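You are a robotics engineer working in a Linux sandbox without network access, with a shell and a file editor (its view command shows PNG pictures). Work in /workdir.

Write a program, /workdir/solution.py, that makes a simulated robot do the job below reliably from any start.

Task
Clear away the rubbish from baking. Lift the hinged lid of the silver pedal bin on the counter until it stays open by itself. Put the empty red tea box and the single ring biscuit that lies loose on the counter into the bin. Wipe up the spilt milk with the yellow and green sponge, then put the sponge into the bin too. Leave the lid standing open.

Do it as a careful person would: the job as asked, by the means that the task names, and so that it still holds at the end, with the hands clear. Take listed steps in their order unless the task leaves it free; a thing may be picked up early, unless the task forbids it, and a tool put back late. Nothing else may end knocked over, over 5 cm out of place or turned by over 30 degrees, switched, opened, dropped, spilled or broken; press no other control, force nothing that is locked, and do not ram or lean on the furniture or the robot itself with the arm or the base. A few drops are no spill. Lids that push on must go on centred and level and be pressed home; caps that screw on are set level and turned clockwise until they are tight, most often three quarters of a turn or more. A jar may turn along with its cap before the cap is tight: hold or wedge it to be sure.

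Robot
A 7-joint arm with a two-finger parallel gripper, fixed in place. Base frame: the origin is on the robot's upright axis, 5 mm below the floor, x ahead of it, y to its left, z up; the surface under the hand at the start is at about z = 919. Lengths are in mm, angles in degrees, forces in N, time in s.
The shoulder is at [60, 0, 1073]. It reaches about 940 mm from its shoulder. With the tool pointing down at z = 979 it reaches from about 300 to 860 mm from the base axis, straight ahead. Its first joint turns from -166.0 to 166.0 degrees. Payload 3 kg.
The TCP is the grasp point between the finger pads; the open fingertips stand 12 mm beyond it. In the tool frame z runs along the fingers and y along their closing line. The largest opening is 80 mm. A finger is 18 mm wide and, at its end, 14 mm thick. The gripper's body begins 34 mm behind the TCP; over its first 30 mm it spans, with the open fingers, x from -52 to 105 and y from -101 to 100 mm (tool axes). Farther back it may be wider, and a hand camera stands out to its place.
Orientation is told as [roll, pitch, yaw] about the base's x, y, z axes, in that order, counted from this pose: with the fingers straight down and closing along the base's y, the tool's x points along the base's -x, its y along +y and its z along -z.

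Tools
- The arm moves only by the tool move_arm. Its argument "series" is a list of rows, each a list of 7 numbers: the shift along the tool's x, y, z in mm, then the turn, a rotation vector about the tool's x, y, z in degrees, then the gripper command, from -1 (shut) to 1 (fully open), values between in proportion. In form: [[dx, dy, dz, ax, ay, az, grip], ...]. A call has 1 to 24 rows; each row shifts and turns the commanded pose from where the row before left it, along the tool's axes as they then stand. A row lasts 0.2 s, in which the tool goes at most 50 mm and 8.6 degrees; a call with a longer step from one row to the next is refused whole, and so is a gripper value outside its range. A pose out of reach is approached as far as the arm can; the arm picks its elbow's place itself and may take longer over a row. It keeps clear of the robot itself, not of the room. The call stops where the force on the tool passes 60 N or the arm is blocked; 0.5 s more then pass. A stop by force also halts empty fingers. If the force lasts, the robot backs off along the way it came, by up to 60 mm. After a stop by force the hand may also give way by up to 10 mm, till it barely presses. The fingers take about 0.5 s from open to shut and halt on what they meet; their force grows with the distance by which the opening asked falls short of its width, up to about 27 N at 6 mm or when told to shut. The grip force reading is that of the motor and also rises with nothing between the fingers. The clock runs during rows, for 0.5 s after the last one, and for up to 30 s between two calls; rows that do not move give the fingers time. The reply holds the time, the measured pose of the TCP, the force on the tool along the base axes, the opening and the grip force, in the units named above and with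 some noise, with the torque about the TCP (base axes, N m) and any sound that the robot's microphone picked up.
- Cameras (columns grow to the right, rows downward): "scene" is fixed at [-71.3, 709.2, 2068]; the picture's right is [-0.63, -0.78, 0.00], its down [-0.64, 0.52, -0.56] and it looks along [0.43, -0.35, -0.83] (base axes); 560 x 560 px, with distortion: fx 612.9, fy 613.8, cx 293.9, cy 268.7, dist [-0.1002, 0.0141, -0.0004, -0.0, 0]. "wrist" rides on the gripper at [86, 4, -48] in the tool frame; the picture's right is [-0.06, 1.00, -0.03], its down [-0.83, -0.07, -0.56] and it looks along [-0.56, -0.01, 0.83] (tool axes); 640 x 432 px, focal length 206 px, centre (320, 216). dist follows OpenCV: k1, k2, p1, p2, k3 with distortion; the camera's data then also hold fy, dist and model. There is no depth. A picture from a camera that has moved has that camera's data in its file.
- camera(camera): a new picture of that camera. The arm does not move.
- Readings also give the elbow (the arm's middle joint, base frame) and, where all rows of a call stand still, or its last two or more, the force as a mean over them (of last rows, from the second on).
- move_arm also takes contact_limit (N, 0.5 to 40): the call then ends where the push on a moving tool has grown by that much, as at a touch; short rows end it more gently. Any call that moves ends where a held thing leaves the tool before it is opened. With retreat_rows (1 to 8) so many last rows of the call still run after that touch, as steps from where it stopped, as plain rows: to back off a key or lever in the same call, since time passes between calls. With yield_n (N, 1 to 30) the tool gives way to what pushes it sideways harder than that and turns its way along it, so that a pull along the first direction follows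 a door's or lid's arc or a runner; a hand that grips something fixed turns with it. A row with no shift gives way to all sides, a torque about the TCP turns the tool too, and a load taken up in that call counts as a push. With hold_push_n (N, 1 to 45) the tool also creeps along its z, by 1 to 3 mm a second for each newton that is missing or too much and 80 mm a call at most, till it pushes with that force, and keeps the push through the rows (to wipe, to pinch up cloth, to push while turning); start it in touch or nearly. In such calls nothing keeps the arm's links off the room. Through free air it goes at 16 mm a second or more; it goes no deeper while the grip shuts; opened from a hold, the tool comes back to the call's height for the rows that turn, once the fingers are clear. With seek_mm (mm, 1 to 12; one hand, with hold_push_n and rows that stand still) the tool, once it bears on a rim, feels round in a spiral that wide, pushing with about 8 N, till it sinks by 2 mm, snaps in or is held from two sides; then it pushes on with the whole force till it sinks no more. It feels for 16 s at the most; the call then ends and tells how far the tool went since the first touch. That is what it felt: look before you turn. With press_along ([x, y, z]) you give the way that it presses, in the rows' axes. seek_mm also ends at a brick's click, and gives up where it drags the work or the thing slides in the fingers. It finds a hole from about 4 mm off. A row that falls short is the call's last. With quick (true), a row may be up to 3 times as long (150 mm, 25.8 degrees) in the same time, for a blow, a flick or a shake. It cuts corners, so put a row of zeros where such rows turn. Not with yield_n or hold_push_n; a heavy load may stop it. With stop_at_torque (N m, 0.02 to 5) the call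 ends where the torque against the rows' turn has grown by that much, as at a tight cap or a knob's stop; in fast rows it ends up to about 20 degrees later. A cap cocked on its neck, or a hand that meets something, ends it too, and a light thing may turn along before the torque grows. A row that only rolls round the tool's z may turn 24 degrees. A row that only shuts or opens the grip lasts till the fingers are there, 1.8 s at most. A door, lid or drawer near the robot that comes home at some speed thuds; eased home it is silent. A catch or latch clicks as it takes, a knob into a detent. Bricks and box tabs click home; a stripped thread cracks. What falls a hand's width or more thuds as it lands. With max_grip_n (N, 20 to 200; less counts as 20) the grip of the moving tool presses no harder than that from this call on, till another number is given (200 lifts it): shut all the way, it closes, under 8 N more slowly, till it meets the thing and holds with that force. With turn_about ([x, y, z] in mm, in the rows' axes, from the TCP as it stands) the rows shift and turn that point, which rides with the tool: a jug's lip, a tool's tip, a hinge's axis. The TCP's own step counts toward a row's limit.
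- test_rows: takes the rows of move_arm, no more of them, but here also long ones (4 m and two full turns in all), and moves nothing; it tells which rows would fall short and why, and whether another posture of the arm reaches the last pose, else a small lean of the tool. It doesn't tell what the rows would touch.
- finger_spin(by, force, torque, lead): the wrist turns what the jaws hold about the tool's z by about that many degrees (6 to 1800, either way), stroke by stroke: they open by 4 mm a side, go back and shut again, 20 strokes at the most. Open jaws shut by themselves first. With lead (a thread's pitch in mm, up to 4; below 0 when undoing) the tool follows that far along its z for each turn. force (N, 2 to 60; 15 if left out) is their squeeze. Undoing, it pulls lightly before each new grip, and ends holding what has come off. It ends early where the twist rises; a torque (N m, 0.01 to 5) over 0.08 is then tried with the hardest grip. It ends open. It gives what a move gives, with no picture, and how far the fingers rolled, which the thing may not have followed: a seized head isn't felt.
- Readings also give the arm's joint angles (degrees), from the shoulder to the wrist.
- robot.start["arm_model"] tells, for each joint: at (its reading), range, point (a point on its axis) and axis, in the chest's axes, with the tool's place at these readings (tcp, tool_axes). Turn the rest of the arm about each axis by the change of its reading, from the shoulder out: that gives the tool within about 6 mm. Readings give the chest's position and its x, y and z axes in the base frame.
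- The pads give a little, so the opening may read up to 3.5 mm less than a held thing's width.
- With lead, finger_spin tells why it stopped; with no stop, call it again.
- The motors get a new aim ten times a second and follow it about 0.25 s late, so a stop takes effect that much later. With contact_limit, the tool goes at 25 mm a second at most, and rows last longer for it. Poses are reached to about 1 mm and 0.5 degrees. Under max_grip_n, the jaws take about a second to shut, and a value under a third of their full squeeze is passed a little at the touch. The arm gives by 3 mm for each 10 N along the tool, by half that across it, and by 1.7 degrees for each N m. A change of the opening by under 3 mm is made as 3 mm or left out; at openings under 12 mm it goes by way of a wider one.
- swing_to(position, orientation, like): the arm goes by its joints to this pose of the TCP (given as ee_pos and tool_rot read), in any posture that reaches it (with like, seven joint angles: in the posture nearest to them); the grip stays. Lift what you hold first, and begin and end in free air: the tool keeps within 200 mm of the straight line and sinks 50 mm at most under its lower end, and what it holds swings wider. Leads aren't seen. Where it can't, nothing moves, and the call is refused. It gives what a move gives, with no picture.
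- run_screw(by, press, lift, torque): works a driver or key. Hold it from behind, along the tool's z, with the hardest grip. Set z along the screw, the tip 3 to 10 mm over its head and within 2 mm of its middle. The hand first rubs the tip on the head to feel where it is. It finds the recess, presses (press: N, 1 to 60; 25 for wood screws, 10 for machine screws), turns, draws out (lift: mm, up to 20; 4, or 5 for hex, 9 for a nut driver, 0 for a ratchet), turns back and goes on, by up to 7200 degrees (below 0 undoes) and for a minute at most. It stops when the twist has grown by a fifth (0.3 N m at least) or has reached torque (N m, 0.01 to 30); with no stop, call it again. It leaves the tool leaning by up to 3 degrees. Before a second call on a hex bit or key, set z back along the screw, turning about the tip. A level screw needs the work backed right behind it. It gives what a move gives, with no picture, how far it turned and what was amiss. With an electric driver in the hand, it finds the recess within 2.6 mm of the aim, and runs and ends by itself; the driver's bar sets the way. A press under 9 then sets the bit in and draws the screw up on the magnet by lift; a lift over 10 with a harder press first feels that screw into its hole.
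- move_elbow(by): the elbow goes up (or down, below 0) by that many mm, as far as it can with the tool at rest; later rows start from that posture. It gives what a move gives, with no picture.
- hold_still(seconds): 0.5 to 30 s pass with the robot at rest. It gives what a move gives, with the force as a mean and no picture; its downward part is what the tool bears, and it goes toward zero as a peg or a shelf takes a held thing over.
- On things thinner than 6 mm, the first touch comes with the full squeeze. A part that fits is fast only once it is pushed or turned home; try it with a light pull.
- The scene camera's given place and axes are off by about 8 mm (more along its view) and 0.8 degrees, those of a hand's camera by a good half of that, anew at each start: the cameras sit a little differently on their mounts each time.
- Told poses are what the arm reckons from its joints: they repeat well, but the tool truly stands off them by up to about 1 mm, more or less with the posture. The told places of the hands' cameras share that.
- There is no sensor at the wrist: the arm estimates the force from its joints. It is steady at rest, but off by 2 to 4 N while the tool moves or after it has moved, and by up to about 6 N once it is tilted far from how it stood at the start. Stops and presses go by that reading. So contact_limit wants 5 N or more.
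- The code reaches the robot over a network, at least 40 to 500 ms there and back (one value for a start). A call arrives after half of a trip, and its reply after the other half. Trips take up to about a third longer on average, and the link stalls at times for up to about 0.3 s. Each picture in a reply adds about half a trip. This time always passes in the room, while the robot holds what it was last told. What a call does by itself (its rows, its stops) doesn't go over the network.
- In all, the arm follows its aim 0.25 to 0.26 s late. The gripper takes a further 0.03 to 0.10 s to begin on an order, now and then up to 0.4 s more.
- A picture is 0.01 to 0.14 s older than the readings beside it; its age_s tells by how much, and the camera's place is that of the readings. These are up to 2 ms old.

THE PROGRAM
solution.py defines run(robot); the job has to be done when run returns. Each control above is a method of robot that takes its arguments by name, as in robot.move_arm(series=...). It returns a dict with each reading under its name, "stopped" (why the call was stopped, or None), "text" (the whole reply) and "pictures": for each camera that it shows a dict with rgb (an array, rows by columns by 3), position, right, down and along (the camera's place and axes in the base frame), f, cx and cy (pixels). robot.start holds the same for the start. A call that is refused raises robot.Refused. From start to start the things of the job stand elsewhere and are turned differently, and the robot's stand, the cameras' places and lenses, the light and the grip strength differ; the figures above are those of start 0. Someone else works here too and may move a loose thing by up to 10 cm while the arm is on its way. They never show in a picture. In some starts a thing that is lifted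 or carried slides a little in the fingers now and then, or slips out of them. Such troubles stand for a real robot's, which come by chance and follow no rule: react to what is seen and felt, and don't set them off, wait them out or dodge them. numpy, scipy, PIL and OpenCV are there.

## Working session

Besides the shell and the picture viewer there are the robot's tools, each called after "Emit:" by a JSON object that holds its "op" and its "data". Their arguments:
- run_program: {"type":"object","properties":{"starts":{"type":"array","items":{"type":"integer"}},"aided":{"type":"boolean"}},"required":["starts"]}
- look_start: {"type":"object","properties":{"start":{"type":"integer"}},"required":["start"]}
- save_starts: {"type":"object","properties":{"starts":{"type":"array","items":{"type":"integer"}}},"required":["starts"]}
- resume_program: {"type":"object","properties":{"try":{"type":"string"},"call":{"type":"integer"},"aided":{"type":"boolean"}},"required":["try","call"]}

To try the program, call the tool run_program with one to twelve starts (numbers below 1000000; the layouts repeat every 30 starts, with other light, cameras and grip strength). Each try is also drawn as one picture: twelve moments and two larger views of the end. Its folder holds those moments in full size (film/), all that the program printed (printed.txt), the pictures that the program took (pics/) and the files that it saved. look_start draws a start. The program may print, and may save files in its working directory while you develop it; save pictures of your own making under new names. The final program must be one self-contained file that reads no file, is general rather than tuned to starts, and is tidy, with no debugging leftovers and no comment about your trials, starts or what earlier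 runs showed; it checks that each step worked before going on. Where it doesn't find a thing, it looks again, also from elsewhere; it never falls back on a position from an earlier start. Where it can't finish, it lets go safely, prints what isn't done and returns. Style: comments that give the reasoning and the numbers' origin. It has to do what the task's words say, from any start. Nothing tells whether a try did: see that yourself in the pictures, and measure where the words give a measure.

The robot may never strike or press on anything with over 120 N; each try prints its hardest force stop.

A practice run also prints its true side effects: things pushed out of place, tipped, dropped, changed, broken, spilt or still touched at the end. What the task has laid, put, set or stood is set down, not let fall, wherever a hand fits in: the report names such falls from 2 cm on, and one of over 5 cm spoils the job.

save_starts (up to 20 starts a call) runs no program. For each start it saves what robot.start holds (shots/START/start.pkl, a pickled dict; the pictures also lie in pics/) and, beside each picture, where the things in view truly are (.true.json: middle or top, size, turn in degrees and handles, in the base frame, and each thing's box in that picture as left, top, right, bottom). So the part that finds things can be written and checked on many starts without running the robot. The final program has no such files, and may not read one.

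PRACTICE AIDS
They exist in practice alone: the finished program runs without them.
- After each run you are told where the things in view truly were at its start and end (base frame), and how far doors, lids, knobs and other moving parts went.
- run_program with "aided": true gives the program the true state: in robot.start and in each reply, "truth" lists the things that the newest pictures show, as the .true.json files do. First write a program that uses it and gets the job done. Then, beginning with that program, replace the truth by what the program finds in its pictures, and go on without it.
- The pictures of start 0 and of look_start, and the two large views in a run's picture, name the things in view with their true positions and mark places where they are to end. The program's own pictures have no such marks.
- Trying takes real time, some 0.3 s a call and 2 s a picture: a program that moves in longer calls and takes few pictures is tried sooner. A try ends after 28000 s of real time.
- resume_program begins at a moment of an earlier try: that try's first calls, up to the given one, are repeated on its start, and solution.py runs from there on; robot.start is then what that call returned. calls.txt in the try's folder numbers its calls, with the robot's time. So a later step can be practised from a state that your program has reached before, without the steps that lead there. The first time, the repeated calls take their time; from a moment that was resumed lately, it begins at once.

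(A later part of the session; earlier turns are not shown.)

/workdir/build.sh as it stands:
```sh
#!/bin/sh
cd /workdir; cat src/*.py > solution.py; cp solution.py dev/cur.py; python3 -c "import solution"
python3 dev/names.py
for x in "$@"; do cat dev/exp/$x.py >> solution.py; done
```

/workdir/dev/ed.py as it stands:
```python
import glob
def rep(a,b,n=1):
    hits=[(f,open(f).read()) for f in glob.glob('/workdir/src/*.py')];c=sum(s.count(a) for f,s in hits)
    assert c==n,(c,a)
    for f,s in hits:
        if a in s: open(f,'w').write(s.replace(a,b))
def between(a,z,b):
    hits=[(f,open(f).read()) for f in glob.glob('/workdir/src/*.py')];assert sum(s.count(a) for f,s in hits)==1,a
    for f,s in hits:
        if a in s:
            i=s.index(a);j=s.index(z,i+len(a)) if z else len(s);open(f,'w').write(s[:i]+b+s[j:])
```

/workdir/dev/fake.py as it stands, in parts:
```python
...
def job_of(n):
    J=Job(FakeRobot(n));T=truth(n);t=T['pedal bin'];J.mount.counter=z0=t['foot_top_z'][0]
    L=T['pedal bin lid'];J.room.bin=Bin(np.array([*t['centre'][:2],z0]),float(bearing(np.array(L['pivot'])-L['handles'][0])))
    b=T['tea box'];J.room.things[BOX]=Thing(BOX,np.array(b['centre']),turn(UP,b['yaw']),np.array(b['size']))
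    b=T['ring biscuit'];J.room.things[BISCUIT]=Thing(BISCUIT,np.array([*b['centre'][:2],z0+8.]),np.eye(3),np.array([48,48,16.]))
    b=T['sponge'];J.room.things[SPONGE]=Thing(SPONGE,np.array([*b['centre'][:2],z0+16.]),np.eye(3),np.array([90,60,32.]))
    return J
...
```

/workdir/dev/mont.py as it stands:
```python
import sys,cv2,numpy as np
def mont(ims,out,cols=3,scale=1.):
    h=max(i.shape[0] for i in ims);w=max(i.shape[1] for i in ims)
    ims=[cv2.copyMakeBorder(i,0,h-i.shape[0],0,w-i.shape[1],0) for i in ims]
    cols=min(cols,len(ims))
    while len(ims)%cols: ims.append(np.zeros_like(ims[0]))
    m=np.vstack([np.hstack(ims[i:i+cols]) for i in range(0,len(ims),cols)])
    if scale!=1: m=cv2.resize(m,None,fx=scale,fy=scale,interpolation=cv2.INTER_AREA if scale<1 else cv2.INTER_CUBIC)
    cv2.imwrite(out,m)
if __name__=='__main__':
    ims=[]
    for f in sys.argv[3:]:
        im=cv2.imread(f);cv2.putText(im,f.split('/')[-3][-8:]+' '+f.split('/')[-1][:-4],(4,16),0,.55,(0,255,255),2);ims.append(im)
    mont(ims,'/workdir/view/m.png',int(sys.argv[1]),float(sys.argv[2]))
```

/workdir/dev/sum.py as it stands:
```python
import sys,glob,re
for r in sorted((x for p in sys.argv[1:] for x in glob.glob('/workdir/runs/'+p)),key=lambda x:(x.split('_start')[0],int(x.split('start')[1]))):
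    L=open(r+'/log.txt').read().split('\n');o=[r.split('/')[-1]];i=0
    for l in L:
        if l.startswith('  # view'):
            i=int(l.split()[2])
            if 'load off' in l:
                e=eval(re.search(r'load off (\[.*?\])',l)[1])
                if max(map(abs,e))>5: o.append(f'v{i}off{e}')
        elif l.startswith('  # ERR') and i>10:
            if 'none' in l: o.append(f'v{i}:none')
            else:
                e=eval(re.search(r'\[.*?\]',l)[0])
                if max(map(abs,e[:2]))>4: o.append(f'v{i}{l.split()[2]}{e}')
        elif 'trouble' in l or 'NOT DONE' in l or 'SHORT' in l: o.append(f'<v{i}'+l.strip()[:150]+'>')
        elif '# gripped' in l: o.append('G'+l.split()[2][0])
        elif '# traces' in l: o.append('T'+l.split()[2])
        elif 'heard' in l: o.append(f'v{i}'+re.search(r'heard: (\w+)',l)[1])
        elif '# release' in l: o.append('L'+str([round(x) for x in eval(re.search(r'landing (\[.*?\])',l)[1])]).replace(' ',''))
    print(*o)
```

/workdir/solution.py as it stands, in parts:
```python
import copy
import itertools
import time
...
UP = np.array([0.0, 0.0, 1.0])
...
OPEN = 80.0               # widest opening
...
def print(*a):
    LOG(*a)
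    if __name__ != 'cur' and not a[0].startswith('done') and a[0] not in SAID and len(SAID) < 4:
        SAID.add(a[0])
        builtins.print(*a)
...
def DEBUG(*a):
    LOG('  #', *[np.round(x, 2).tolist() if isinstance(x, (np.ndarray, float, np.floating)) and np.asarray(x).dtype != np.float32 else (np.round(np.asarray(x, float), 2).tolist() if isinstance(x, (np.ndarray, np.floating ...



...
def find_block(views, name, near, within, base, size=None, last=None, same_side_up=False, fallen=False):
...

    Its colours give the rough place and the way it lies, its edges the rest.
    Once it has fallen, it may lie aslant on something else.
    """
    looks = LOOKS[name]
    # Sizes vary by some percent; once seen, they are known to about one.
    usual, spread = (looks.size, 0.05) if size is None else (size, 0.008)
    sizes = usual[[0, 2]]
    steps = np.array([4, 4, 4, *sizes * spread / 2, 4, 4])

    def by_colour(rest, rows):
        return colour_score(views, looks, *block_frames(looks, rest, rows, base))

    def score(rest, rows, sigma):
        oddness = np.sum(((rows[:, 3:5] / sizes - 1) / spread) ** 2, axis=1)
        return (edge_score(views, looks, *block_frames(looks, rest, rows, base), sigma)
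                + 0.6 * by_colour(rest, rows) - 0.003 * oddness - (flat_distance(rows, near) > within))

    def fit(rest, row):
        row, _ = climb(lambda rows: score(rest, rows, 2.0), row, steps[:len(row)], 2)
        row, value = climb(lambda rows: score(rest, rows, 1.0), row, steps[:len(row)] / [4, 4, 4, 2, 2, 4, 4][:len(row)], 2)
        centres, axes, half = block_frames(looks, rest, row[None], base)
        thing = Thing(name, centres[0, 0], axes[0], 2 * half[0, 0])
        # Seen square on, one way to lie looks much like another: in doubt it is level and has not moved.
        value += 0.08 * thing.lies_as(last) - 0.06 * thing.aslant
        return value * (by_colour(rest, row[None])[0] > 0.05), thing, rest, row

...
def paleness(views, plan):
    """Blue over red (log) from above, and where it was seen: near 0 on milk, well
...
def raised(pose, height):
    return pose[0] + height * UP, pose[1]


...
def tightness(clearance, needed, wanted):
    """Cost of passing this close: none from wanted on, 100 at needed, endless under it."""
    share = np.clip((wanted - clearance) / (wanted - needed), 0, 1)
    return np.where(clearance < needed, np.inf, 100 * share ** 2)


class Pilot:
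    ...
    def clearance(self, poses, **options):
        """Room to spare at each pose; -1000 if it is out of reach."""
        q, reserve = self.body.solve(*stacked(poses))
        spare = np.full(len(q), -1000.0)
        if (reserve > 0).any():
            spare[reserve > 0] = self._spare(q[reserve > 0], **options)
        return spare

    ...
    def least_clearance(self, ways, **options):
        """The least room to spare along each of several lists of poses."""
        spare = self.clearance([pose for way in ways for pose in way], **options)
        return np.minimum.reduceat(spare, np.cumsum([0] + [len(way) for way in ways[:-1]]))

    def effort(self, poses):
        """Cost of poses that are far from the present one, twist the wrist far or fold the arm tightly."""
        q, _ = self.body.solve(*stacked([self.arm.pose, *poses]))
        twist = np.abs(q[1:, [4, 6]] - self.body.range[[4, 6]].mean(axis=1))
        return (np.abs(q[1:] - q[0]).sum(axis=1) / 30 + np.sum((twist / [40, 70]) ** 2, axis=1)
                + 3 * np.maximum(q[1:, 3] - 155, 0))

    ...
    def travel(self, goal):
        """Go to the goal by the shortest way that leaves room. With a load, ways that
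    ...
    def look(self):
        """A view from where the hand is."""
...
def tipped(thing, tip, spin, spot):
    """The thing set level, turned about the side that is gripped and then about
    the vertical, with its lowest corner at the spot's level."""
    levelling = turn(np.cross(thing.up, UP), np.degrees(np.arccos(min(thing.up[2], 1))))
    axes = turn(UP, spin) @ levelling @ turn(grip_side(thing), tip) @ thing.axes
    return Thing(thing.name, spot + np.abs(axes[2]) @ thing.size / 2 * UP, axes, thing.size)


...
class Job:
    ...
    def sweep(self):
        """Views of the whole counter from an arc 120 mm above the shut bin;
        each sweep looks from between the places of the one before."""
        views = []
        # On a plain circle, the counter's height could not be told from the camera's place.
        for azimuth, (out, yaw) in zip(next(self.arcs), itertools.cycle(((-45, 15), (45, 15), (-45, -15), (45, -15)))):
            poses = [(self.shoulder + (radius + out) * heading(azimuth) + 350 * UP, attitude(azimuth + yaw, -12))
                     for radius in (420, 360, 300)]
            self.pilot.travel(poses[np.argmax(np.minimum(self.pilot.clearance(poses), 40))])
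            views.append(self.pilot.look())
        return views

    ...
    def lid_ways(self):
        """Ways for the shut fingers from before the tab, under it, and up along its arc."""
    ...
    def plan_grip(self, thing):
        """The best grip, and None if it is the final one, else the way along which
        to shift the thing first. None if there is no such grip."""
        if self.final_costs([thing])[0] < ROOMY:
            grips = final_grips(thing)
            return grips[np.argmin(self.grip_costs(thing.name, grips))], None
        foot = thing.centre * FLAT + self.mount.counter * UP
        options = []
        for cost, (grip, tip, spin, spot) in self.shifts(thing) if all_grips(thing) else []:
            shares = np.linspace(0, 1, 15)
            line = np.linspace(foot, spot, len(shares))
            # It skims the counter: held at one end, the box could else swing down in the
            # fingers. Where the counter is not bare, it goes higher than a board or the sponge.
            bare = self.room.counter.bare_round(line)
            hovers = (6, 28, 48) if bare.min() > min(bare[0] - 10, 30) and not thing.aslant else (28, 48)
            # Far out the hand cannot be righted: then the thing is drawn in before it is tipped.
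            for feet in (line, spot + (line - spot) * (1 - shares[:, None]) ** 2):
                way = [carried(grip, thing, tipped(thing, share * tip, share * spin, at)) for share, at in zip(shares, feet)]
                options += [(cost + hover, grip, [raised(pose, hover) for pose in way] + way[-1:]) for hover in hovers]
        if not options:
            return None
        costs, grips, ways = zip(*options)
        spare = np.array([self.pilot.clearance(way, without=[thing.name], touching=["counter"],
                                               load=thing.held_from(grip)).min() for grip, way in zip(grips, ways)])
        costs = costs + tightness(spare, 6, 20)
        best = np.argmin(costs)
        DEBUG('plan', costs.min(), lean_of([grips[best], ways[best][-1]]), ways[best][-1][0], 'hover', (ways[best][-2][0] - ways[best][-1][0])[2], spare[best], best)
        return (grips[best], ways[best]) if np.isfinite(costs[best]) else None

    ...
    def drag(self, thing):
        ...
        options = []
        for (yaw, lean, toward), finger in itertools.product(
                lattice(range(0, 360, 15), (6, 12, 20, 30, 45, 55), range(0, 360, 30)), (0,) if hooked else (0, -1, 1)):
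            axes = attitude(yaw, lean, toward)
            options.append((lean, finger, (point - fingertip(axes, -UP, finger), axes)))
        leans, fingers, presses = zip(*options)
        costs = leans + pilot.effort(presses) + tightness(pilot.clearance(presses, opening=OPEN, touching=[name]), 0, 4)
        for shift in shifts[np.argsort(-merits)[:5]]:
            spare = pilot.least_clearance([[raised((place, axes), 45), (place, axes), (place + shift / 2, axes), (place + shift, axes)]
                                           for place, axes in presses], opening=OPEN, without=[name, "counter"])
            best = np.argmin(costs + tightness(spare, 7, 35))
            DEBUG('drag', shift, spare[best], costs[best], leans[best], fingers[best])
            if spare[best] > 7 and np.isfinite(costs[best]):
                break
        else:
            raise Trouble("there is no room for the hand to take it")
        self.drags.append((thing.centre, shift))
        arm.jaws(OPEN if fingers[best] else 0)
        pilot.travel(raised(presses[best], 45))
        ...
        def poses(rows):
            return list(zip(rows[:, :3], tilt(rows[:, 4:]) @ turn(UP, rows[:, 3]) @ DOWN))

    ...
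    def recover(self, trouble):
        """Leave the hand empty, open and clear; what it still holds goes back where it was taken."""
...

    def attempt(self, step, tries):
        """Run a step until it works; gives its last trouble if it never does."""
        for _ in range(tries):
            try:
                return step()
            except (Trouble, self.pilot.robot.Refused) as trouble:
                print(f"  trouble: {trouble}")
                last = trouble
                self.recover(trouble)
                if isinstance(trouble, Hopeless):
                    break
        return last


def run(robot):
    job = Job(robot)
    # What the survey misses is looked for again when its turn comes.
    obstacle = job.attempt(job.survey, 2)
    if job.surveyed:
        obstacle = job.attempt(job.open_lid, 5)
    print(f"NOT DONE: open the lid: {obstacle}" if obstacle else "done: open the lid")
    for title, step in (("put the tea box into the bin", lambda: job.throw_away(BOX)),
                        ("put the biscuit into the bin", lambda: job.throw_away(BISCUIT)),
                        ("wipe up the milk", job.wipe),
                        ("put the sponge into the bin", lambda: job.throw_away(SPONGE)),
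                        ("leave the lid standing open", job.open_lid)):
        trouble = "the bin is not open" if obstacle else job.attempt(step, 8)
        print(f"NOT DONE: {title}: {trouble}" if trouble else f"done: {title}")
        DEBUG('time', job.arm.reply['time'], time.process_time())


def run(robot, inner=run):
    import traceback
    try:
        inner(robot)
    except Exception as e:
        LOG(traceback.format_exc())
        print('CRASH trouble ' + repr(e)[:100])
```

```bash
cd /workdir/dev && cat > /tmp/e2.py <<'EOF'
from ed import *
rep('''            self.pilot.travel(poses[np.argmax(np.minimum(self.pilot.clearance(poses), 40))])
            views.append(self.pilot.look())
''','''            spare = np.minimum(self.pilot.clearance(poses), 40)
            if spare.max() > 15:
                self.pilot.travel(poses[np.argmax(spare)])
                views.append(self.pilot.look())
''')
between('''    def attempt(self, step, tries):''','''def run(robot):''','''    def attempt(self, step, tries):
        """Run a step until it works; gives its last trouble if it never does."""
        for _ in range(tries):
            try:
                return step()
            except Exception as error:   # whatever it is, a refused call too, the hand must let go safely
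                trouble = error
            print(f"  trouble: {trouble}")
            try:
                self.recover(trouble)
            except (Trouble, self.pilot.robot.Refused) as more:
                print(f"  trouble: {more}")
            if isinstance(trouble, Hopeless):
                break
        return trouble


''')
rep('''import copy
import itertools''','''"""Clear away the rubbish from baking.

1. Survey. The hand camera sweeps the counter. The stone's grain gives the
   counter's height and the camera's true place; models of the bin, the bowl,
   the box, the biscuit and the sponge are fitted to the pictures, and the
   milk is found by its paleness.
2. Lid. The shut fingers lift the tab along its arc until the lid stands.
3. Box, then biscuit. The hand reaches only half way down the bin, so what it
   lets go there would fall some 15 cm. The box is therefore stood on end on
   the counter, taken by its top and lowered close to the bin's floor. The
   biscuit, and later the sponge, are laid on it.
4. Milk. The sponge is pressed on and drawn over it in lanes, until none is seen.
5. The sponge goes into the bin, and the lid is checked once more.

Each thing is looked at again just before it is taken, and sought anew if it has
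been moved or has slipped. Lengths are in mm, angles in degrees, forces in N. A
pose is a place and a matrix whose columns are its axes, in the base frame.
Where there is a choice of ways, each gets a cost, and the cheapest is taken.
"""
import copy
import itertools''')
EOF
PYTHONPATH=. python3 /tmp/e2.py && cd .. && cat > final.sh <<'EOF'
#!/bin/sh
# builds the final solution.py: no debug modules, no DEBUG lines
cd /workdir
cat $(ls src/*.py | grep -v debug) | grep -v 'DEBUG' | python3 -c "import sys;open('solution.py','w').write(sys.stdin.read().rstrip()+'\n')"
python3 -c "import solution"; python3 dev/names.py
awk 'length>120{print FILENAME": "FNR": "length}' solution.py; wc -l solution.py
EOF
chmod +x final.sh; ./build.sh; ./final.sh; cat dev/names.py; python3 -m pyflakes solution.py 2>&1 | head -3; python3 -m pycodestyle --version 2>&1 | head -1
cd dev; cat > t33.py <<'EOF'
from fake import *
o=[]
for n in range(30):
    J=job_of(n);J.arm.width=0;p=J.pilot
    costs,angles,ways=zip(*J.lid_ways())
    c=costs+tightness(p.least_clearance(ways,without=["lid"],touching=["bin"]),3,8)+p.effort([w[0] for w in ways])
    o.append((n,angles[np.argmin(c)],round(p.clearance([ways[np.argmin(c)][0]])[0])))
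print(o)
EOF
python3 t33.py
```

```text
solution.py: 906: 124
solution.py: 1643: 125
solution.py: 1761: 135
2000 solution.py
import ast,builtins,sys,symtable
src=open('/workdir/solution.py').read()
top=symtable.symtable(src,'s','exec');G={s.get_name() for s in top.get_symbols() if s.is_assigned() or s.is_imported() or s.is_namespace()}
used=set()
def walk(t):
    for s in t.get_symbols():
        if s.is_global() and s.is_referenced():
            used.add(s.get_name())
            if s.get_name() not in G and not hasattr(builtins,s.get_name()): print('UNDEFINED',s.get_name(),'in',t.get_name())
    for c in t.get_children(): walk(c)
walk(top)
print('unused:',sorted(G-used-{'run'})) if G-used-{'run'} else 0
T=ast.parse(src)
defs={n.name for c in T.body if isinstance(c,ast.ClassDef) for n in c.body if isinstance(n,ast.FunctionDef)}
stores={n.attr for n in ast.walk(T) if isinstance(n,ast.Attribute) and isinstance(n.ctx,ast.Store)}
loads={n.attr for n in ast.walk(T) if isinstance(n,ast.Attribute) and isinstance(n.ctx,ast.Load)}
u=sorted((defs|stores)-loads-{'__init__'});print('unused attrs:',u) if u else 0
for n in ast.walk(T):
    if isinstance(n,ast.Attribute) and n.attr not in defs|stores:
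        b=n.value; nm=b.id if isinstance(b,ast.Name) else b.attr if isinstance(b,ast.Attribute) else ''
        if nm in('self','pilot','arm','room','job','bin_','bin','mount','view','thing','load','body','looks'): print('NO ATTR',nm,n.attr,n.lineno)
python3.13: No module named pyflakes
python3.13: No module named pycodestyle
[(0, 90, 33), (1, 90, 33), (2, 90, 34), (3, 90, 34), (4, 90, 33), (5, 90, 33), (6, 90, 33), (7, 90, 34), (8, 90, 34), (9, 90, 34), (10, 90, 34), (11, 90, 33), (12, 90, 34), (13, 90, 34), (14, 90, 33), (15, 90, 34), (16, 90, 33), (17, 90, 34), (18, 90, 34), (19, 90, 33), (20, 90, 34), (21, 90, 33), (22, 90, 33), (23, 90, 33), (24, 90, 33), (25, 90, 34), (26, 90, 34), (27, 90, 34), (28, 90, 33), (29, 90, 34)]
```

```bash
cd /workdir/dev && cat > /tmp/e3.py <<'EOF'
from ed import *
rep('''    steps = np.array([4, 4, 4, *sizes * spread / 2, 4, 4])
''','''    coarse, fine = [4, 4, 4, *sizes * spread / 2, 4, 4], [1, 1, 1, *sizes * spread / 4, 1, 1]
''')
rep("row, steps[:len(row)], 2)","row, coarse[:len(row)], 2)")
rep("row, steps[:len(row)] / [4, 4, 4, 2, 2, 4, 4][:len(row)], 2)","row, fine[:len(row)], 2)")
rep('''tipped(thing, share * tip, share * spin, at)) for share, at in zip(shares, feet)]''','''tipped(thing, share * tip, share * spin, at))
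                       for share, at in zip(shares, feet)]''')
between('''            spare = pilot.least_clearance([[raised((place, axes), 45)''','''            best = np.argmin(costs + tightness(spare, 7, 35))''','''            ways = [[(place + step, axes) for step in (45 * UP, 0, shift / 2, shift)] for place, axes in presses]
            spare = pilot.least_clearance(ways, opening=OPEN, without=[name, "counter"])
''')
EOF
PYTHONPATH=. python3 /tmp/e3.py && cd .. && ./final.sh && ./build.sh && grep -c DEBUG solution.py
```

```text
2001 solution.py
41
```

Emit:
{"op": "run_program", "data": {"starts": [100,101,102,103]}}

```text
start 100: the program ran to its end; ended at 362 s after 150 calls; force stops 0; side effects: none; picture: runs/043_start100/film.png
truly, at the start (base frame, mm): pedal bin lid middle [173.0, 674.0, 1273.0], turned to -0.0 degrees (shut 0.0, open 94.0); ring biscuit middle [380.0, 369.0, 917.0], turned -64.0 degrees; pedal bin middle [173.0, 675.0, 1083.0], turned 1.0 degrees; tea box middle [772.0, 450.0, 948.0], turned 65.0 degrees; sponge middle [608.0, 558.0, 926.0]
truly, at the end (base frame, mm): pedal bin lid middle [170.0, 815.0, 1385.0], turned to 90.6 degrees (shut 0.0, open 94.0); pedal bin middle [173.0, 675.0, 1083.0], turned 1.0 degrees; sponge middle [176.0, 679.0, 1102.0]
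truly, parts that move: pedal bin lid turns from 0 (shut) to 94 (open) degrees: -0 at the start, -0 to 90.6 on the way, 90.6 at the end; pedal turns from 0 (shut) to 6 (open) degrees: -0 at the start, -0 to -0 on the way, -0 at the end; kitchen scale tare button slides from 0 (shut) to 2 (open) mm: -0 at the start, -0 to -0 on the way, -0 at the end; spice drawer slides from 0 (shut) to 380 (open) mm: 0 at the start, 0 to 0 on the way, 0 at the end

start 101: the program ran to its end; ended at 324 s after 141 calls; force stops 0; side effects: none; picture: runs/043_start101/film.png
truly, at the start (base frame, mm): pedal bin lid middle [375.0, 509.0, 1284.0], turned to -0.0 degrees (shut 0.0, open 94.0); ring biscuit middle [291.0, 298.0, 927.0], turned -10.0 degrees; pedal bin middle [375.0, 510.0, 1093.0], turned -35.0 degrees; tea box middle [706.0, -11.0, 960.0], turned -20.0 degrees; sponge middle [566.0, 274.0, 937.0]
truly, at the end (base frame, mm): pedal bin lid middle [454.0, 624.0, 1396.0], turned to 90.0 degrees (shut 0.0, open 94.0); pedal bin middle [375.0, 509.0, 1093.0], turned -35.0 degrees; sponge middle [370.0, 506.0, 1114.0]
truly, parts that move: pedal bin lid turns from 0 (shut) to 94 (open) degrees: -0 at the start, -0 to 90 on the way, 90 at the end; pedal turns from 0 (shut) to 6 (open) degrees: -0 at the start, -0 to -0 on the way, -0 at the end; spice drawer slides from 0 (shut) to 380 (open) mm: 0 at the start, 0 to 0 on the way, 0 at the end; kitchen scale tare button slides from 0 (shut) to 2 (open) mm: -0 at the start, -0 to -0 on the way, -0 at the end

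start 102: the program ran to its end; ended at 326 s after 138 calls; force stops 0; side effects: none; picture: runs/043_start102/film.png
truly, at the start (base frame, mm): pedal bin lid middle [75.0, 639.0, 1273.0], turned to -0.0 degrees (shut 0.0, open 94.0); ring biscuit middle [121.0, 445.0, 916.0], turned -105.0 degrees; pedal bin middle [76.0, 640.0, 1082.0], turned -24.0 degrees; tea box middle [714.0, 426.0, 950.0], turned 20.0 degrees; sponge middle [555.0, 454.0, 926.0]
truly, at the end (base frame, mm): pedal bin lid middle [132.0, 768.0, 1385.0], turned to 90.5 degrees (shut 0.0, open 94.0); pedal bin middle [76.0, 640.0, 1082.0], turned -24.0 degrees; sponge middle [73.0, 649.0, 1102.0]
truly, parts that move: pedal bin lid turns from 0 (shut) to 94 (open) degrees: -0 at the start, -0 to 90.5 on the way, 90.5 at the end; pedal turns from 0 (shut) to 6 (open) degrees: -0 at the start, -0 to -0 on the way, -0 at the end; spice drawer slides from 0 (shut) to 380 (open) mm: 0 at the start, 0 to 0 on the way, 0 at the end; napkin drawer slides from 0 (shut) to 380 (open) mm: 0 at the start, 0 to 0 on the way, 0 at the end; dial turns from 0 (shut) to 355 (open) degrees: 0 at the start, 0 to 0 on the way, 0 at the end

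start 103: the program ran to its end; ended at 366 s after 146 calls; force stops 0; side effects: sponge was dropped, not set down; sponge was let fall 13 cm into its place; picture: runs/043_start103/film.png
truly, at the start (base frame, mm): pedal bin lid middle [453.0, 468.0, 1270.0], turned to -0.0 degrees (shut 0.0, open 94.0); ring biscuit middle [457.0, 229.0, 913.0], turned -139.0 degrees; pedal bin middle [454.0, 468.0, 1079.0], turned -55.0 degrees; tea box middle [681.0, 124.0, 946.0], turned 21.0 degrees; sponge middle [742.0, -15.0, 923.0]
truly, at the end (base frame, mm): pedal bin lid middle [568.0, 549.0, 1382.0], turned to 90.2 degrees (shut 0.0, open 94.0); ring biscuit middle [460.0, 478.0, 1074.0], turned -135.0 degrees; pedal bin middle [454.0, 468.0, 1079.0], turned -55.0 degrees; tea box middle [457.0, 470.0, 999.0], turned 91.0 degrees; sponge middle [499.0, 411.0, 963.0]
truly, parts that move: pedal bin lid turns from 0 (shut) to 94 (open) degrees: -0 at the start, -0 to 90.2 on the way, 90.2 at the end; pedal turns from 0 (shut) to 6 (open) degrees: -0 at the start, -0 to -0 on the way, -0 at the end; spice drawer slides from 0 (shut) to 380 (open) mm: 0 at the start, 0 to 0 on the way, 0 at the end; kitchen scale tare button slides from 0 (shut) to 2 (open) mm: -0 at the start, -0 to -0 on the way, -0 at the end; dial turns from 0 (shut) to 355 (open) degrees: 0 at the start, 0 to 0 on the way, 0 at the end
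```

```bash
cd /workdir && python3 dev/sum.py '043*'; sed -n '/gripped tea/,$p' runs/043_start103/log.txt | cut -c1-200; cat dev/ld.py
```

```text
043_start100 Gt Gt L[0,0,24] Gb L[0,4,163] Gs Gs T0.0 L[2,4,179]
043_start101 Gt Gt L[0,0,24] Gb L[-2,-5,166] Gs T0.0 L[-4,-4,182]
043_start102 Gt Gt L[0,0,24] Gb L[-5,8,166] Gs T0.0 L[-2,9,182]
043_start103 Gt Gt L[0,0,24] Gb L[6,10,164] Gs T0.0 L[9,8,180]
  # gripped tea box 63.4 17.2 64.29 [0.06, -0.16, 1.07]
  ! 173.3 [662.7, 82.1, 1030.7] 63.3 ['stopped in row 9: the force on the tool changed by as much as was asked; the commanded pose now lies on the ro']
  # down [-0.11, 0.63, -2.27]
  # view 18 173.3 [-6.0, 34.8, -6.2, 89.1, 62.6, 106.8, 47.1]
  # view 19 181.5 [11.4, 11.5, -3.2, 83.6, 0.5, 88.0, -0.3]
  # tea box 0.58 [0.3, 0.14, 0.58] [-0.0, -0.0, 1.0]
  # view 20 186.4 [5.6, 8.5, 4.1, 101.8, -0.6, 69.5, -101.6]
  # tea box 0.78 [0.0, 0.0, 0.78] [0.0, 0.0, 1.0]
  # tea box 0.63 [0.0, 0.0, 0.63] [0.0, 0.0, 1.0]
  # gripped tea box 63.4 17.6 64.48 [-0.83, 0.13, -0.1]
  # release [5.46, 10.03, 199.0, 12.5, 0.0, 0.0] landing [0.0, 0.0, 24.0] -89.29
  # way in 6.5 36.83 10.74 [30.0, 30.0, 0.0, 0.0]
  # view 21 199.3 [15.2, -24.7, 9.5, 99.4, 16.7, 78.1, -37.2]
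  # bin [453.85, 469.0] 0.55 0.32
  # view 22 204.9 [26.4, 18.2, 31.5, 65.2, -9.5, 99.0, -7.4]
  # view 23 214.3 [22.8, 14.0, 30.3, 97.2, -7.4, 70.8, -7.6]
  # view 24 219.0 [23.7, 13.3, 30.7, 83.1, -6.8, 85.4, -8.2]
  # view 25 221.2 [26.9, 18.1, 30.9, 65.6, -9.3, 98.6, -7.4]
  # tea box 0.45 [0.32, 0.0, 0.45] [0.0, 0.0, 1.0]
done: put the tea box into the bin
  # time 227.2 35.77
  # view 26 230.8 [10.5, -16.7, 17.0, 115.9, 3.5, 82.4, -23.4]
  # ring [459.1, 227.5, 24.75] [1.31, 0.38, 0.3, 0.23]
  # view 27 233.6 [10.7, -9.8, 18.9, 141.0, 4.1, 48.7, -18.2]
  # ring [456.6, 228.0, 24.75] [1.2, 0.37, 0.33, 0.32]
  # ring [457.6, 228.5, 24.5] [1.2, 1.2, 1.2, 1.2]
  # gripped biscuit 48.5 18.4 49.0 [-0.1, -0.4, -0.82]
  # release [6.68, 10.27, 191.5, 0.0, -0.38, 3.0] landing [6.36, 9.87, 163.5] -11.07
  # way in 0.5 46.84 10.28 [3.02, 3.02, 3.02, 3.02]
  # view 28 249.8 [12.8, -4.9, 19.9, 86.8, 2.9, 100.0, -16.7]
  # bin [454.48, 468.38] 0.56 0.44
  # view 29 254.4 [28.9, 20.8, 28.9, 60.9, -7.7, 102.4, 5.1]
  # view 30 264.0 [24.6, 15.1, 27.9, 96.2, -5.0, 72.5, 3.2]
  # view 31 268.6 [26.0, 15.8, 28.2, 79.1, -5.2, 89.3, 3.5]
  # view 32 270.9 [29.4, 21.0, 28.3, 60.4, -7.6, 103.0, 4.5]
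  # ring [463.48, 475.88, 24.75] [1.06, 0.28, -0.35, -0.29]
done: put the biscuit into the bin
  # time 275.5 36.8
  # view 33 278.8 [-3.3, 30.0, 3.4, 55.9, -1.5, 96.9, 0.4]
  # sponge 1.15 [1.15, 0.34, 0.41] [0.0, 0.0, 1.0]
  # view 34 282.6 [-8.4, 26.6, 8.6, 92.0, -4.6, 61.7, -22.5]
  # sponge 1.11 [1.11, 0.0, 0.0] [0.0, 0.0, 1.0]
  # sponge 1.13 [1.13, 0.0, 0.0] [0.0, 0.0, 1.0]
  # gripped sponge 28.3 12.8 60.04 [-0.32, 0.05, 0.28]
  # strokes 2.09 28.6 8 92.15
  # touch [1.09, -0.24, 0.78] [-0.6, 0.4, 0.8]
  # wiped [0.58, -0.01, -2.32] [2.7, 1.2, 5.0] 24.7
  # view 35 319.6 [14.2, -18.5, -6.5, 133.3, 26.3, 59.2, -83.6]
  # view 36 324.4 [22.9, 32.8, -5.2, 66.5, 2.4, 102.9, -1.5]
  # view 37 329.4 [35.1, -18.9, -3.1, 133.4, -29.6, 60.6, 86.3]
  # traces 0.0 -0.55 1.0 1.0
done: wipe up the milk
  # time 329.4 38.39
  # release [8.68, 7.77, 203.5, 6.25, 0.0, 0.0] landing [9.0, 7.5, 180.33] -0.27
  # way in -0.62 23.0 8.14 [0.0, 0.0, 0.0, 0.0]
  # view 38 336.0 [44.4, -7.3, -9.0, 93.0, -1.1, 94.1, -20.7]
  # bin [453.6, 468.75] 0.55 0.45
  # view 39 340.1 [54.6, 16.5, -6.4, 65.0, 1.7, 98.5, -7.7]
  # view 40 349.2 [54.1, 12.0, -4.6, 97.2, 0.9, 70.9, -6.6]
  # view 41 354.1 [53.1, 11.9, -3.8, 82.9, 0.7, 85.2, -7.0]
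  # view 42 356.3 [52.3, 16.5, -3.3, 64.9, 0.8, 98.6, -7.1]
  # sponge -0.0 [0, 0, 0] [-0.0, 0.0, 1.0]
  # sponge 0.0 [0, 0, 0] [-0.0, 0.0, 1.0]
  # sponge 0.43 [0.25, 0.43, 0.31] [0.0, 0.0, 1.0]
done: put the sponge into the bin
  # time 360.7 41.22
  # view 43 364.9 [51.1, -24.3, 0.0, 91.8, 0.3, 92.3, -0.4]
  # mouth 21.0 123.67
  # lid 93.0 0.47 [0.08, 0.13, 0.2, 0.28, 0.32, 0.45, 0.45]
  # bin [453.72, 467.88] 0.53 0.25
done: leave the lid standing open
  # time 364.9 41.36
import pickle,glob,time,sys
import cur
from cur import *
from mont import mont
np.set_printoptions(suppress=True,precision=1,linewidth=200)
SH=np.array([60,0,1073.])
def raw(run,i): return pickle.load(open(glob.glob(f'/workdir/runs/{run}')[0]+f'/v{i:03d}.pkl','rb'))
def mount_of(P):
    M=Mount();M.shift,M.twist,M.counter,M.white=P['mount'];return M
def thing(d): return Thing(d['name'],d['centre'],d['axes'],d['size'])
def view(P,M=None):
    v=View(P,M or mount_of(P),(P['tcp'],P['R']),P['width'])
    if P['load']: v.hide(thing(P['load']).seen_from(v.pose).corners(8))
    return v
def bin_of(P):
    b=Bin(P['bin']['foot'],P['bin']['facing']);b.lid=P['bin']['lid'];return b
def bgr(P,label=''):
    im=P['rgb'][...,::-1].astype(np.uint8).copy();cv2.putText(im,str(label),(4,22),0,.8,(0,255,255),2);return im
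if __name__=='__main__':
    ims=[]
    for a in sys.argv[3:]:
        r,ii=a.split(':')
        for part in ii.split(','):
            lo,_,hi=part.partition('-')
            for i in range(int(lo),int(hi or lo)+1): ims.append(bgr(raw(r,i),f"{r.split('start')[-1]}:{i}"))
    mont(ims,'/workdir/view/m.png',int(sys.argv[1]),float(sys.argv[2]))
from builtins import print
```

```bash
cd /workdir/dev && python3 ld.py 2 1.0 043_start103:30-31,39-42
```

```text
(no output)
```

View /workdir/view/m.png

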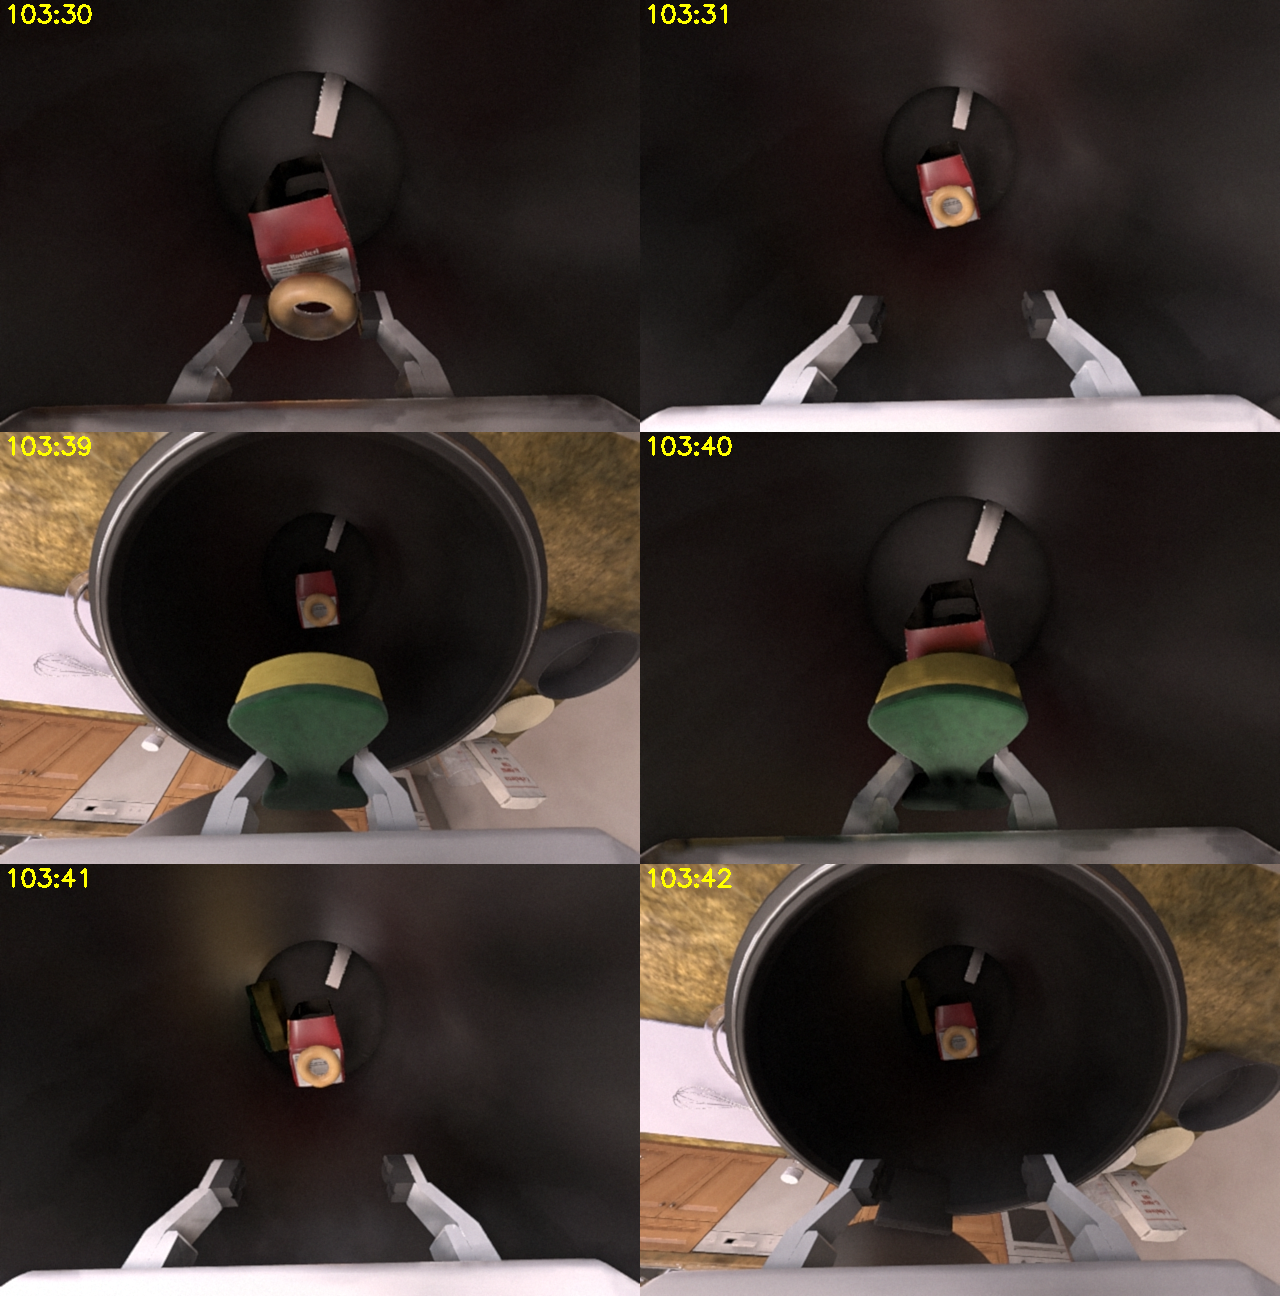

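```bash
cd /workdir && tail -18 runs/043_start103/calls.txt; cat > solution.py <<'EOF'
import numpy as np
def run(robot):
    def show(tag, r):
        t = {x['name']: x for x in r.get('truth') or []}
        print(tag, r['time'], r['ee_pos'], r['gripper_width'], [(k, t[k]['centre'], t[k].get('tilt')) for k in ('sponge', 'ring biscuit') if k in t])
    show('start', robot.camera(camera='wrist'))
    print({x['name']: x for x in robot.camera(camera='wrist')['truth']}.get('sponge'), robot.start['tool_rot'])
    robot.move_arm(series=[[0]*6+[1.0]]*2, max_grip_n=20)
    show('open', robot.camera(camera='wrist'))
    for i in range(3):
        robot.move_arm(series=[[0,0,-13.3,0,0,0,1.0]])
        show('up', robot.camera(camera='wrist'))
EOF
```

```text
129 336.0 s move_arm
130 336.5 s camera
131 339.1 s move_arm
132 340.1 s move_arm
133 340.5 s camera
134 344.5 s move_arm
135 349.2 s move_arm
136 349.6 s camera
137 351.3 s move_arm
138 352.6 s move_arm
139 354.1 s move_arm
140 354.5 s camera
141 356.3 s move_arm
142 356.8 s camera
143 357.8 s move_arm
144 360.7 s move_arm
145 364.9 s move_arm
146 365.4 s camera
```

Emit:
{"op": "resume_program", "data": {"try": "043_start103", "call": 136, "aided": true}}

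```text
start 103: the program crashed; ended at 350 s after 1 calls; force stops 0; side effects: sponge is still touched; picture: runs/044_start103/film.png
truly, at the start (base frame, mm): pedal bin lid middle [453.0, 468.0, 1270.0], turned to -0.0 degrees (shut 0.0, open 94.0); ring biscuit middle [457.0, 229.0, 913.0], turned -139.0 degrees; pedal bin middle [454.0, 468.0, 1079.0], turned -55.0 degrees; tea box middle [681.0, 124.0, 946.0], turned 21.0 degrees; sponge middle [742.0, -15.0, 923.0]
truly, at the end (base frame, mm): pedal bin lid middle [568.0, 549.0, 1382.0], turned to 90.2 degrees (shut 0.0, open 94.0); pedal bin middle [454.0, 468.0, 1079.0], turned -55.0 degrees; tea box middle [457.0, 470.0, 999.0], turned 91.0 degrees; sponge middle [463.0, 478.0, 1103.0]; pedal middle [331.0, 382.0, 946.0], turned to -0.0 degrees (shut 0.0, open 6.0); flour ramekin middle [480.0, 672.0, 930.0], turned -67.0 degrees; kitchen scale tare button middle [315.0, 672.0, 926.0], slid to -0.0 (shut 0.0, open 2.0); glass mixing bowl middle [791.0, 341.0, 957.0], turned -101.0 degrees; small prep bowl middle [790.0, 336.0, 952.0], turned -101.0 degrees; kitchen scale middle [288.0, 771.0, 916.0], turned -17.0 degrees; deep prep bowl middle [790.0, 335.0, 947.0], turned -101.0 degrees; dial middle [567.0, 871.0, 954.0], turned to 0.0 degrees (shut 0.0, open 355.0); kitchen timer middle [567.0, 871.0, 924.0], turned -17.0 degrees
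truly, parts that move: pedal bin lid turns from 0 (shut) to 94 (open) degrees: -0 at the start, -0 to 90.2 on the way, 90.2 at the end; pedal turns from 0 (shut) to 6 (open) degrees: -0 at the start, -0 to -0 on the way, -0 at the end; kitchen scale tare button slides from 0 (shut) to 2 (open) mm: -0 at the start, -0 to -0 on the way, -0 at the end; dial turns from 0 (shut) to 355 (open) degrees: 0 at the start, 0 to 0 on the way, 0 at the end
Traceback (most recent call last):
  File "solution.py", line 6, in run
    show('start', robot.camera(camera='wrist'))
    ~~~~^^^^^^^^^^^^^^^^^^^^^^^^^^^^^^^^^^^^^^^
  File "solution.py", line 5, in show
    print(tag, r['time'], r['ee_pos'], r['gripper_width'], [(k, t[k]['centre'], t[k].get('tilt')) for k in ('sponge', 'ring biscuit') if k in t])
               ~^^^^^^^^
KeyError: 'time'
```

```bash
cd /workdir && cat > solution.py <<'EOF'
import numpy as np
def run(robot):
    def show(tag, r):
        t = {x['name']: x for x in robot.camera(camera='wrist').get('truth') or []}
        print(tag, r.get('time'), r.get('ee_pos'), r.get('gripper_width'), [(k, t[k]['centre'], t[k].get('tilt')) for k in ('sponge', 'ring biscuit') if k in t], [l for l in r['text'].split('\n') if 'heard' in l])
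        return t
    print(show('start', robot.start).get('sponge'))
    show('open', robot.move_arm(series=[[0]*6+[1.0]]*2, max_grip_n=20))
    for i in range(3):
        show('up', robot.move_arm(series=[[0,0,-13.3,0,0,0,1.0]]))
EOF
```

```text
(no output)
```

Emit:
{"op": "resume_program", "data": {"try": "043_start103", "call": 136, "aided": true}}

```text
start 103: the program ran to its end; ended at 356 s after 9 calls; force stops 0; side effects: sponge is still touched; picture: runs/045_start103/film.png
truly, at the start (base frame, mm): pedal bin lid middle [453.0, 468.0, 1270.0], turned to -0.0 degrees (shut 0.0, open 94.0); ring biscuit middle [457.0, 229.0, 913.0], turned -139.0 degrees; pedal bin middle [454.0, 468.0, 1079.0], turned -55.0 degrees; tea box middle [681.0, 124.0, 946.0], turned 21.0 degrees; sponge middle [742.0, -15.0, 923.0]
truly, at the end (base frame, mm): pedal bin lid middle [568.0, 549.0, 1382.0], turned to 90.2 degrees (shut 0.0, open 94.0); ring biscuit middle [460.0, 479.0, 1074.0], turned -135.0 degrees; pedal bin middle [454.0, 468.0, 1079.0], turned -55.0 degrees; tea box middle [457.0, 470.0, 999.0], turned -63.0 degrees; sponge middle [483.0, 475.0, 1111.0]; pedal middle [331.0, 382.0, 946.0], turned to -0.0 degrees (shut 0.0, open 6.0); flour ramekin middle [480.0, 672.0, 930.0], turned -67.0 degrees; kitchen scale tare button middle [315.0, 672.0, 926.0], slid to -0.0 (shut 0.0, open 2.0); glass mixing bowl middle [791.0, 341.0, 957.0], turned -101.0 degrees; small prep bowl middle [790.0, 336.0, 952.0], turned -101.0 degrees; kitchen scale middle [288.0, 771.0, 916.0], turned -17.0 degrees; deep prep bowl middle [790.0, 335.0, 947.0], turned -101.0 degrees
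truly, parts that move: pedal bin lid turns from 0 (shut) to 94 (open) degrees: -0 at the start, -0 to 90.2 on the way, 90.2 at the end; pedal turns from 0 (shut) to 6 (open) degrees: -0 at the start, -0 to -0 on the way, -0 at the end; kitchen scale tare button slides from 0 (shut) to 2 (open) mm: -0 at the start, -0 to -0 on the way, -0 at the end; dial turns from 0 (shut) to 355 (open) degrees: 0 at the start, 0 to 0 on the way, 0 at the end
start 349.6 [462.4, 476.8, 1109.9] 24.6 [('sponge', [463.0, 478.0, 1103.0], None)] []
{'name': 'sponge', 'centre': [463.0, 478.0, 1103.0], 'corners': [[512.0, 493.0, 1090.0], [460.0, 529.0, 1090.0], [415.0, 464.0, 1091.0], [461.0, 427.0, 1097.0]], 'top_z': 1120.0}
open 351.4 [461.9, 477.1, 1110.1] 79.6 [('sponge', [470.0, 478.0, 1100.0], None)] []
up 352.8 [462.2, 476.6, 1123.0] 79.6 [('sponge', [472.0, 479.0, 1106.0], None)] []
up 354.0 [462.1, 477.0, 1135.9] 79.6 [('sponge', [474.0, 480.0, 1111.0], None), ('ring biscuit', [460.0, 479.0, 1074.0], 0)] []
up 355.3 [461.8, 476.6, 1149.8] 79.6 [('sponge', [483.0, 475.0, 1111.0], None), ('ring biscuit', [460.0, 479.0, 1074.0], 0)] []
```

```bash
cd /workdir && ls runs/045_start103/pics | tail -12; cd dev; python3 -c "
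import cv2,glob
from mont import mont
f=sorted(glob.glob('/workdir/runs/045_start103/pics/*wrist.png'));print(f[-6:])
mont([cv2.resize(cv2.imread(x)[150:432,130:510],None,fx=1.6,fy=1.6) for x in f[-5:]],'/workdir/view/m.png',3,1.0)"
```

```text
166_wrist.json
166_wrist.png
167_wrist.json
167_wrist.png
169_wrist.json
169_wrist.png
171_wrist.json
171_wrist.png
173_wrist.json
173_wrist.png
175_wrist.json
175_wrist.png
['/workdir/runs/045_start103/pics/166_wrist.png', '/workdir/runs/045_start103/pics/167_wrist.png', '/workdir/runs/045_start103/pics/169_wrist.png', '/workdir/runs/045_start103/pics/171_wrist.png', '/workdir/runs/045_start103/pics/173_wrist.png', '/workdir/runs/045_start103/pics/175_wrist.png']
```

View /workdir/view/m.png

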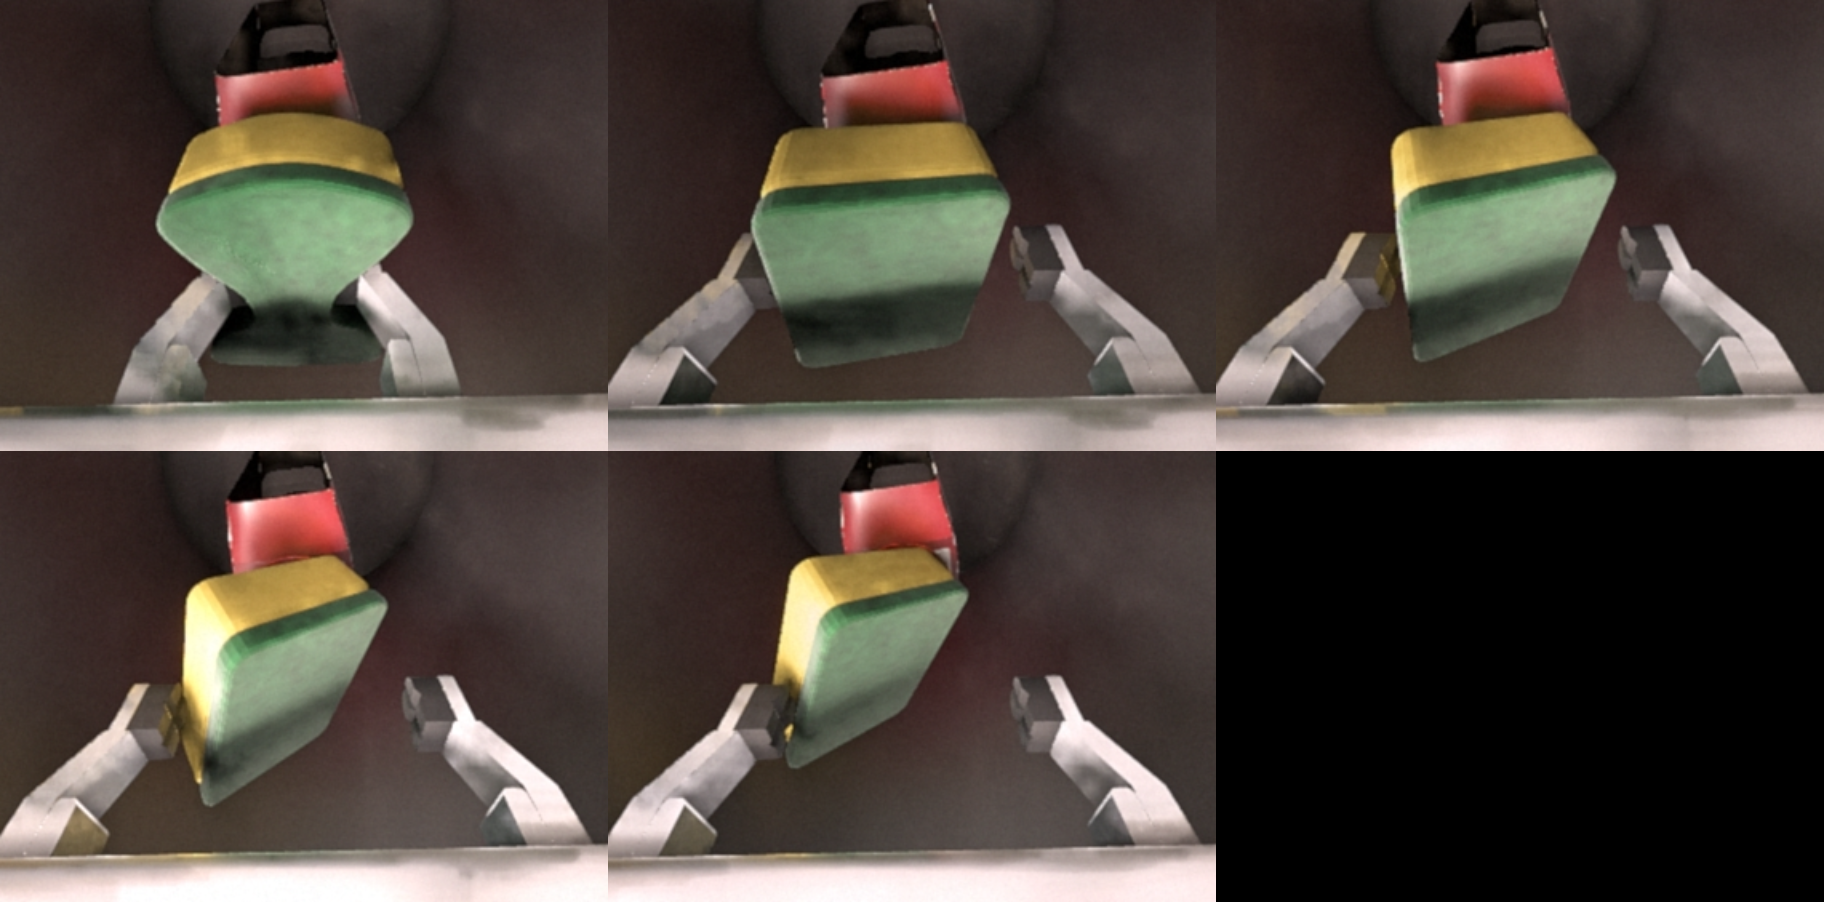

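```bash
cd /workdir && cat > dev/p_rel.py <<'EOF'
import numpy as np
def run(robot):
    def go(tag, dx=0, dy=0, dz=0, w=80, n=1, az=0, **o):
        r = robot.move_arm(series=[[dx/n, dy/n, dz/n, 0, 0, az/n, w/40-1]]*n, **o)
        t = {x['name']: x for x in robot.camera(camera='wrist').get('truth') or []}.get('sponge')
        print(tag, r['gripper_width'], r['ee_pos'][2], t and (t['centre'], [c[2] for c in t['corners']]))
    VARIANT
EOF
sed 's/VARIANT/go("o",n=2); go("c",w=50,n=2); go("o",n=2); go("d",dz=5); go("d",dz=4); go("u",dz=-9); go("u",dz=-13); go("u",dz=-30,n=2)/' dev/p_rel.py > solution.py
```

```text
(no output)
```

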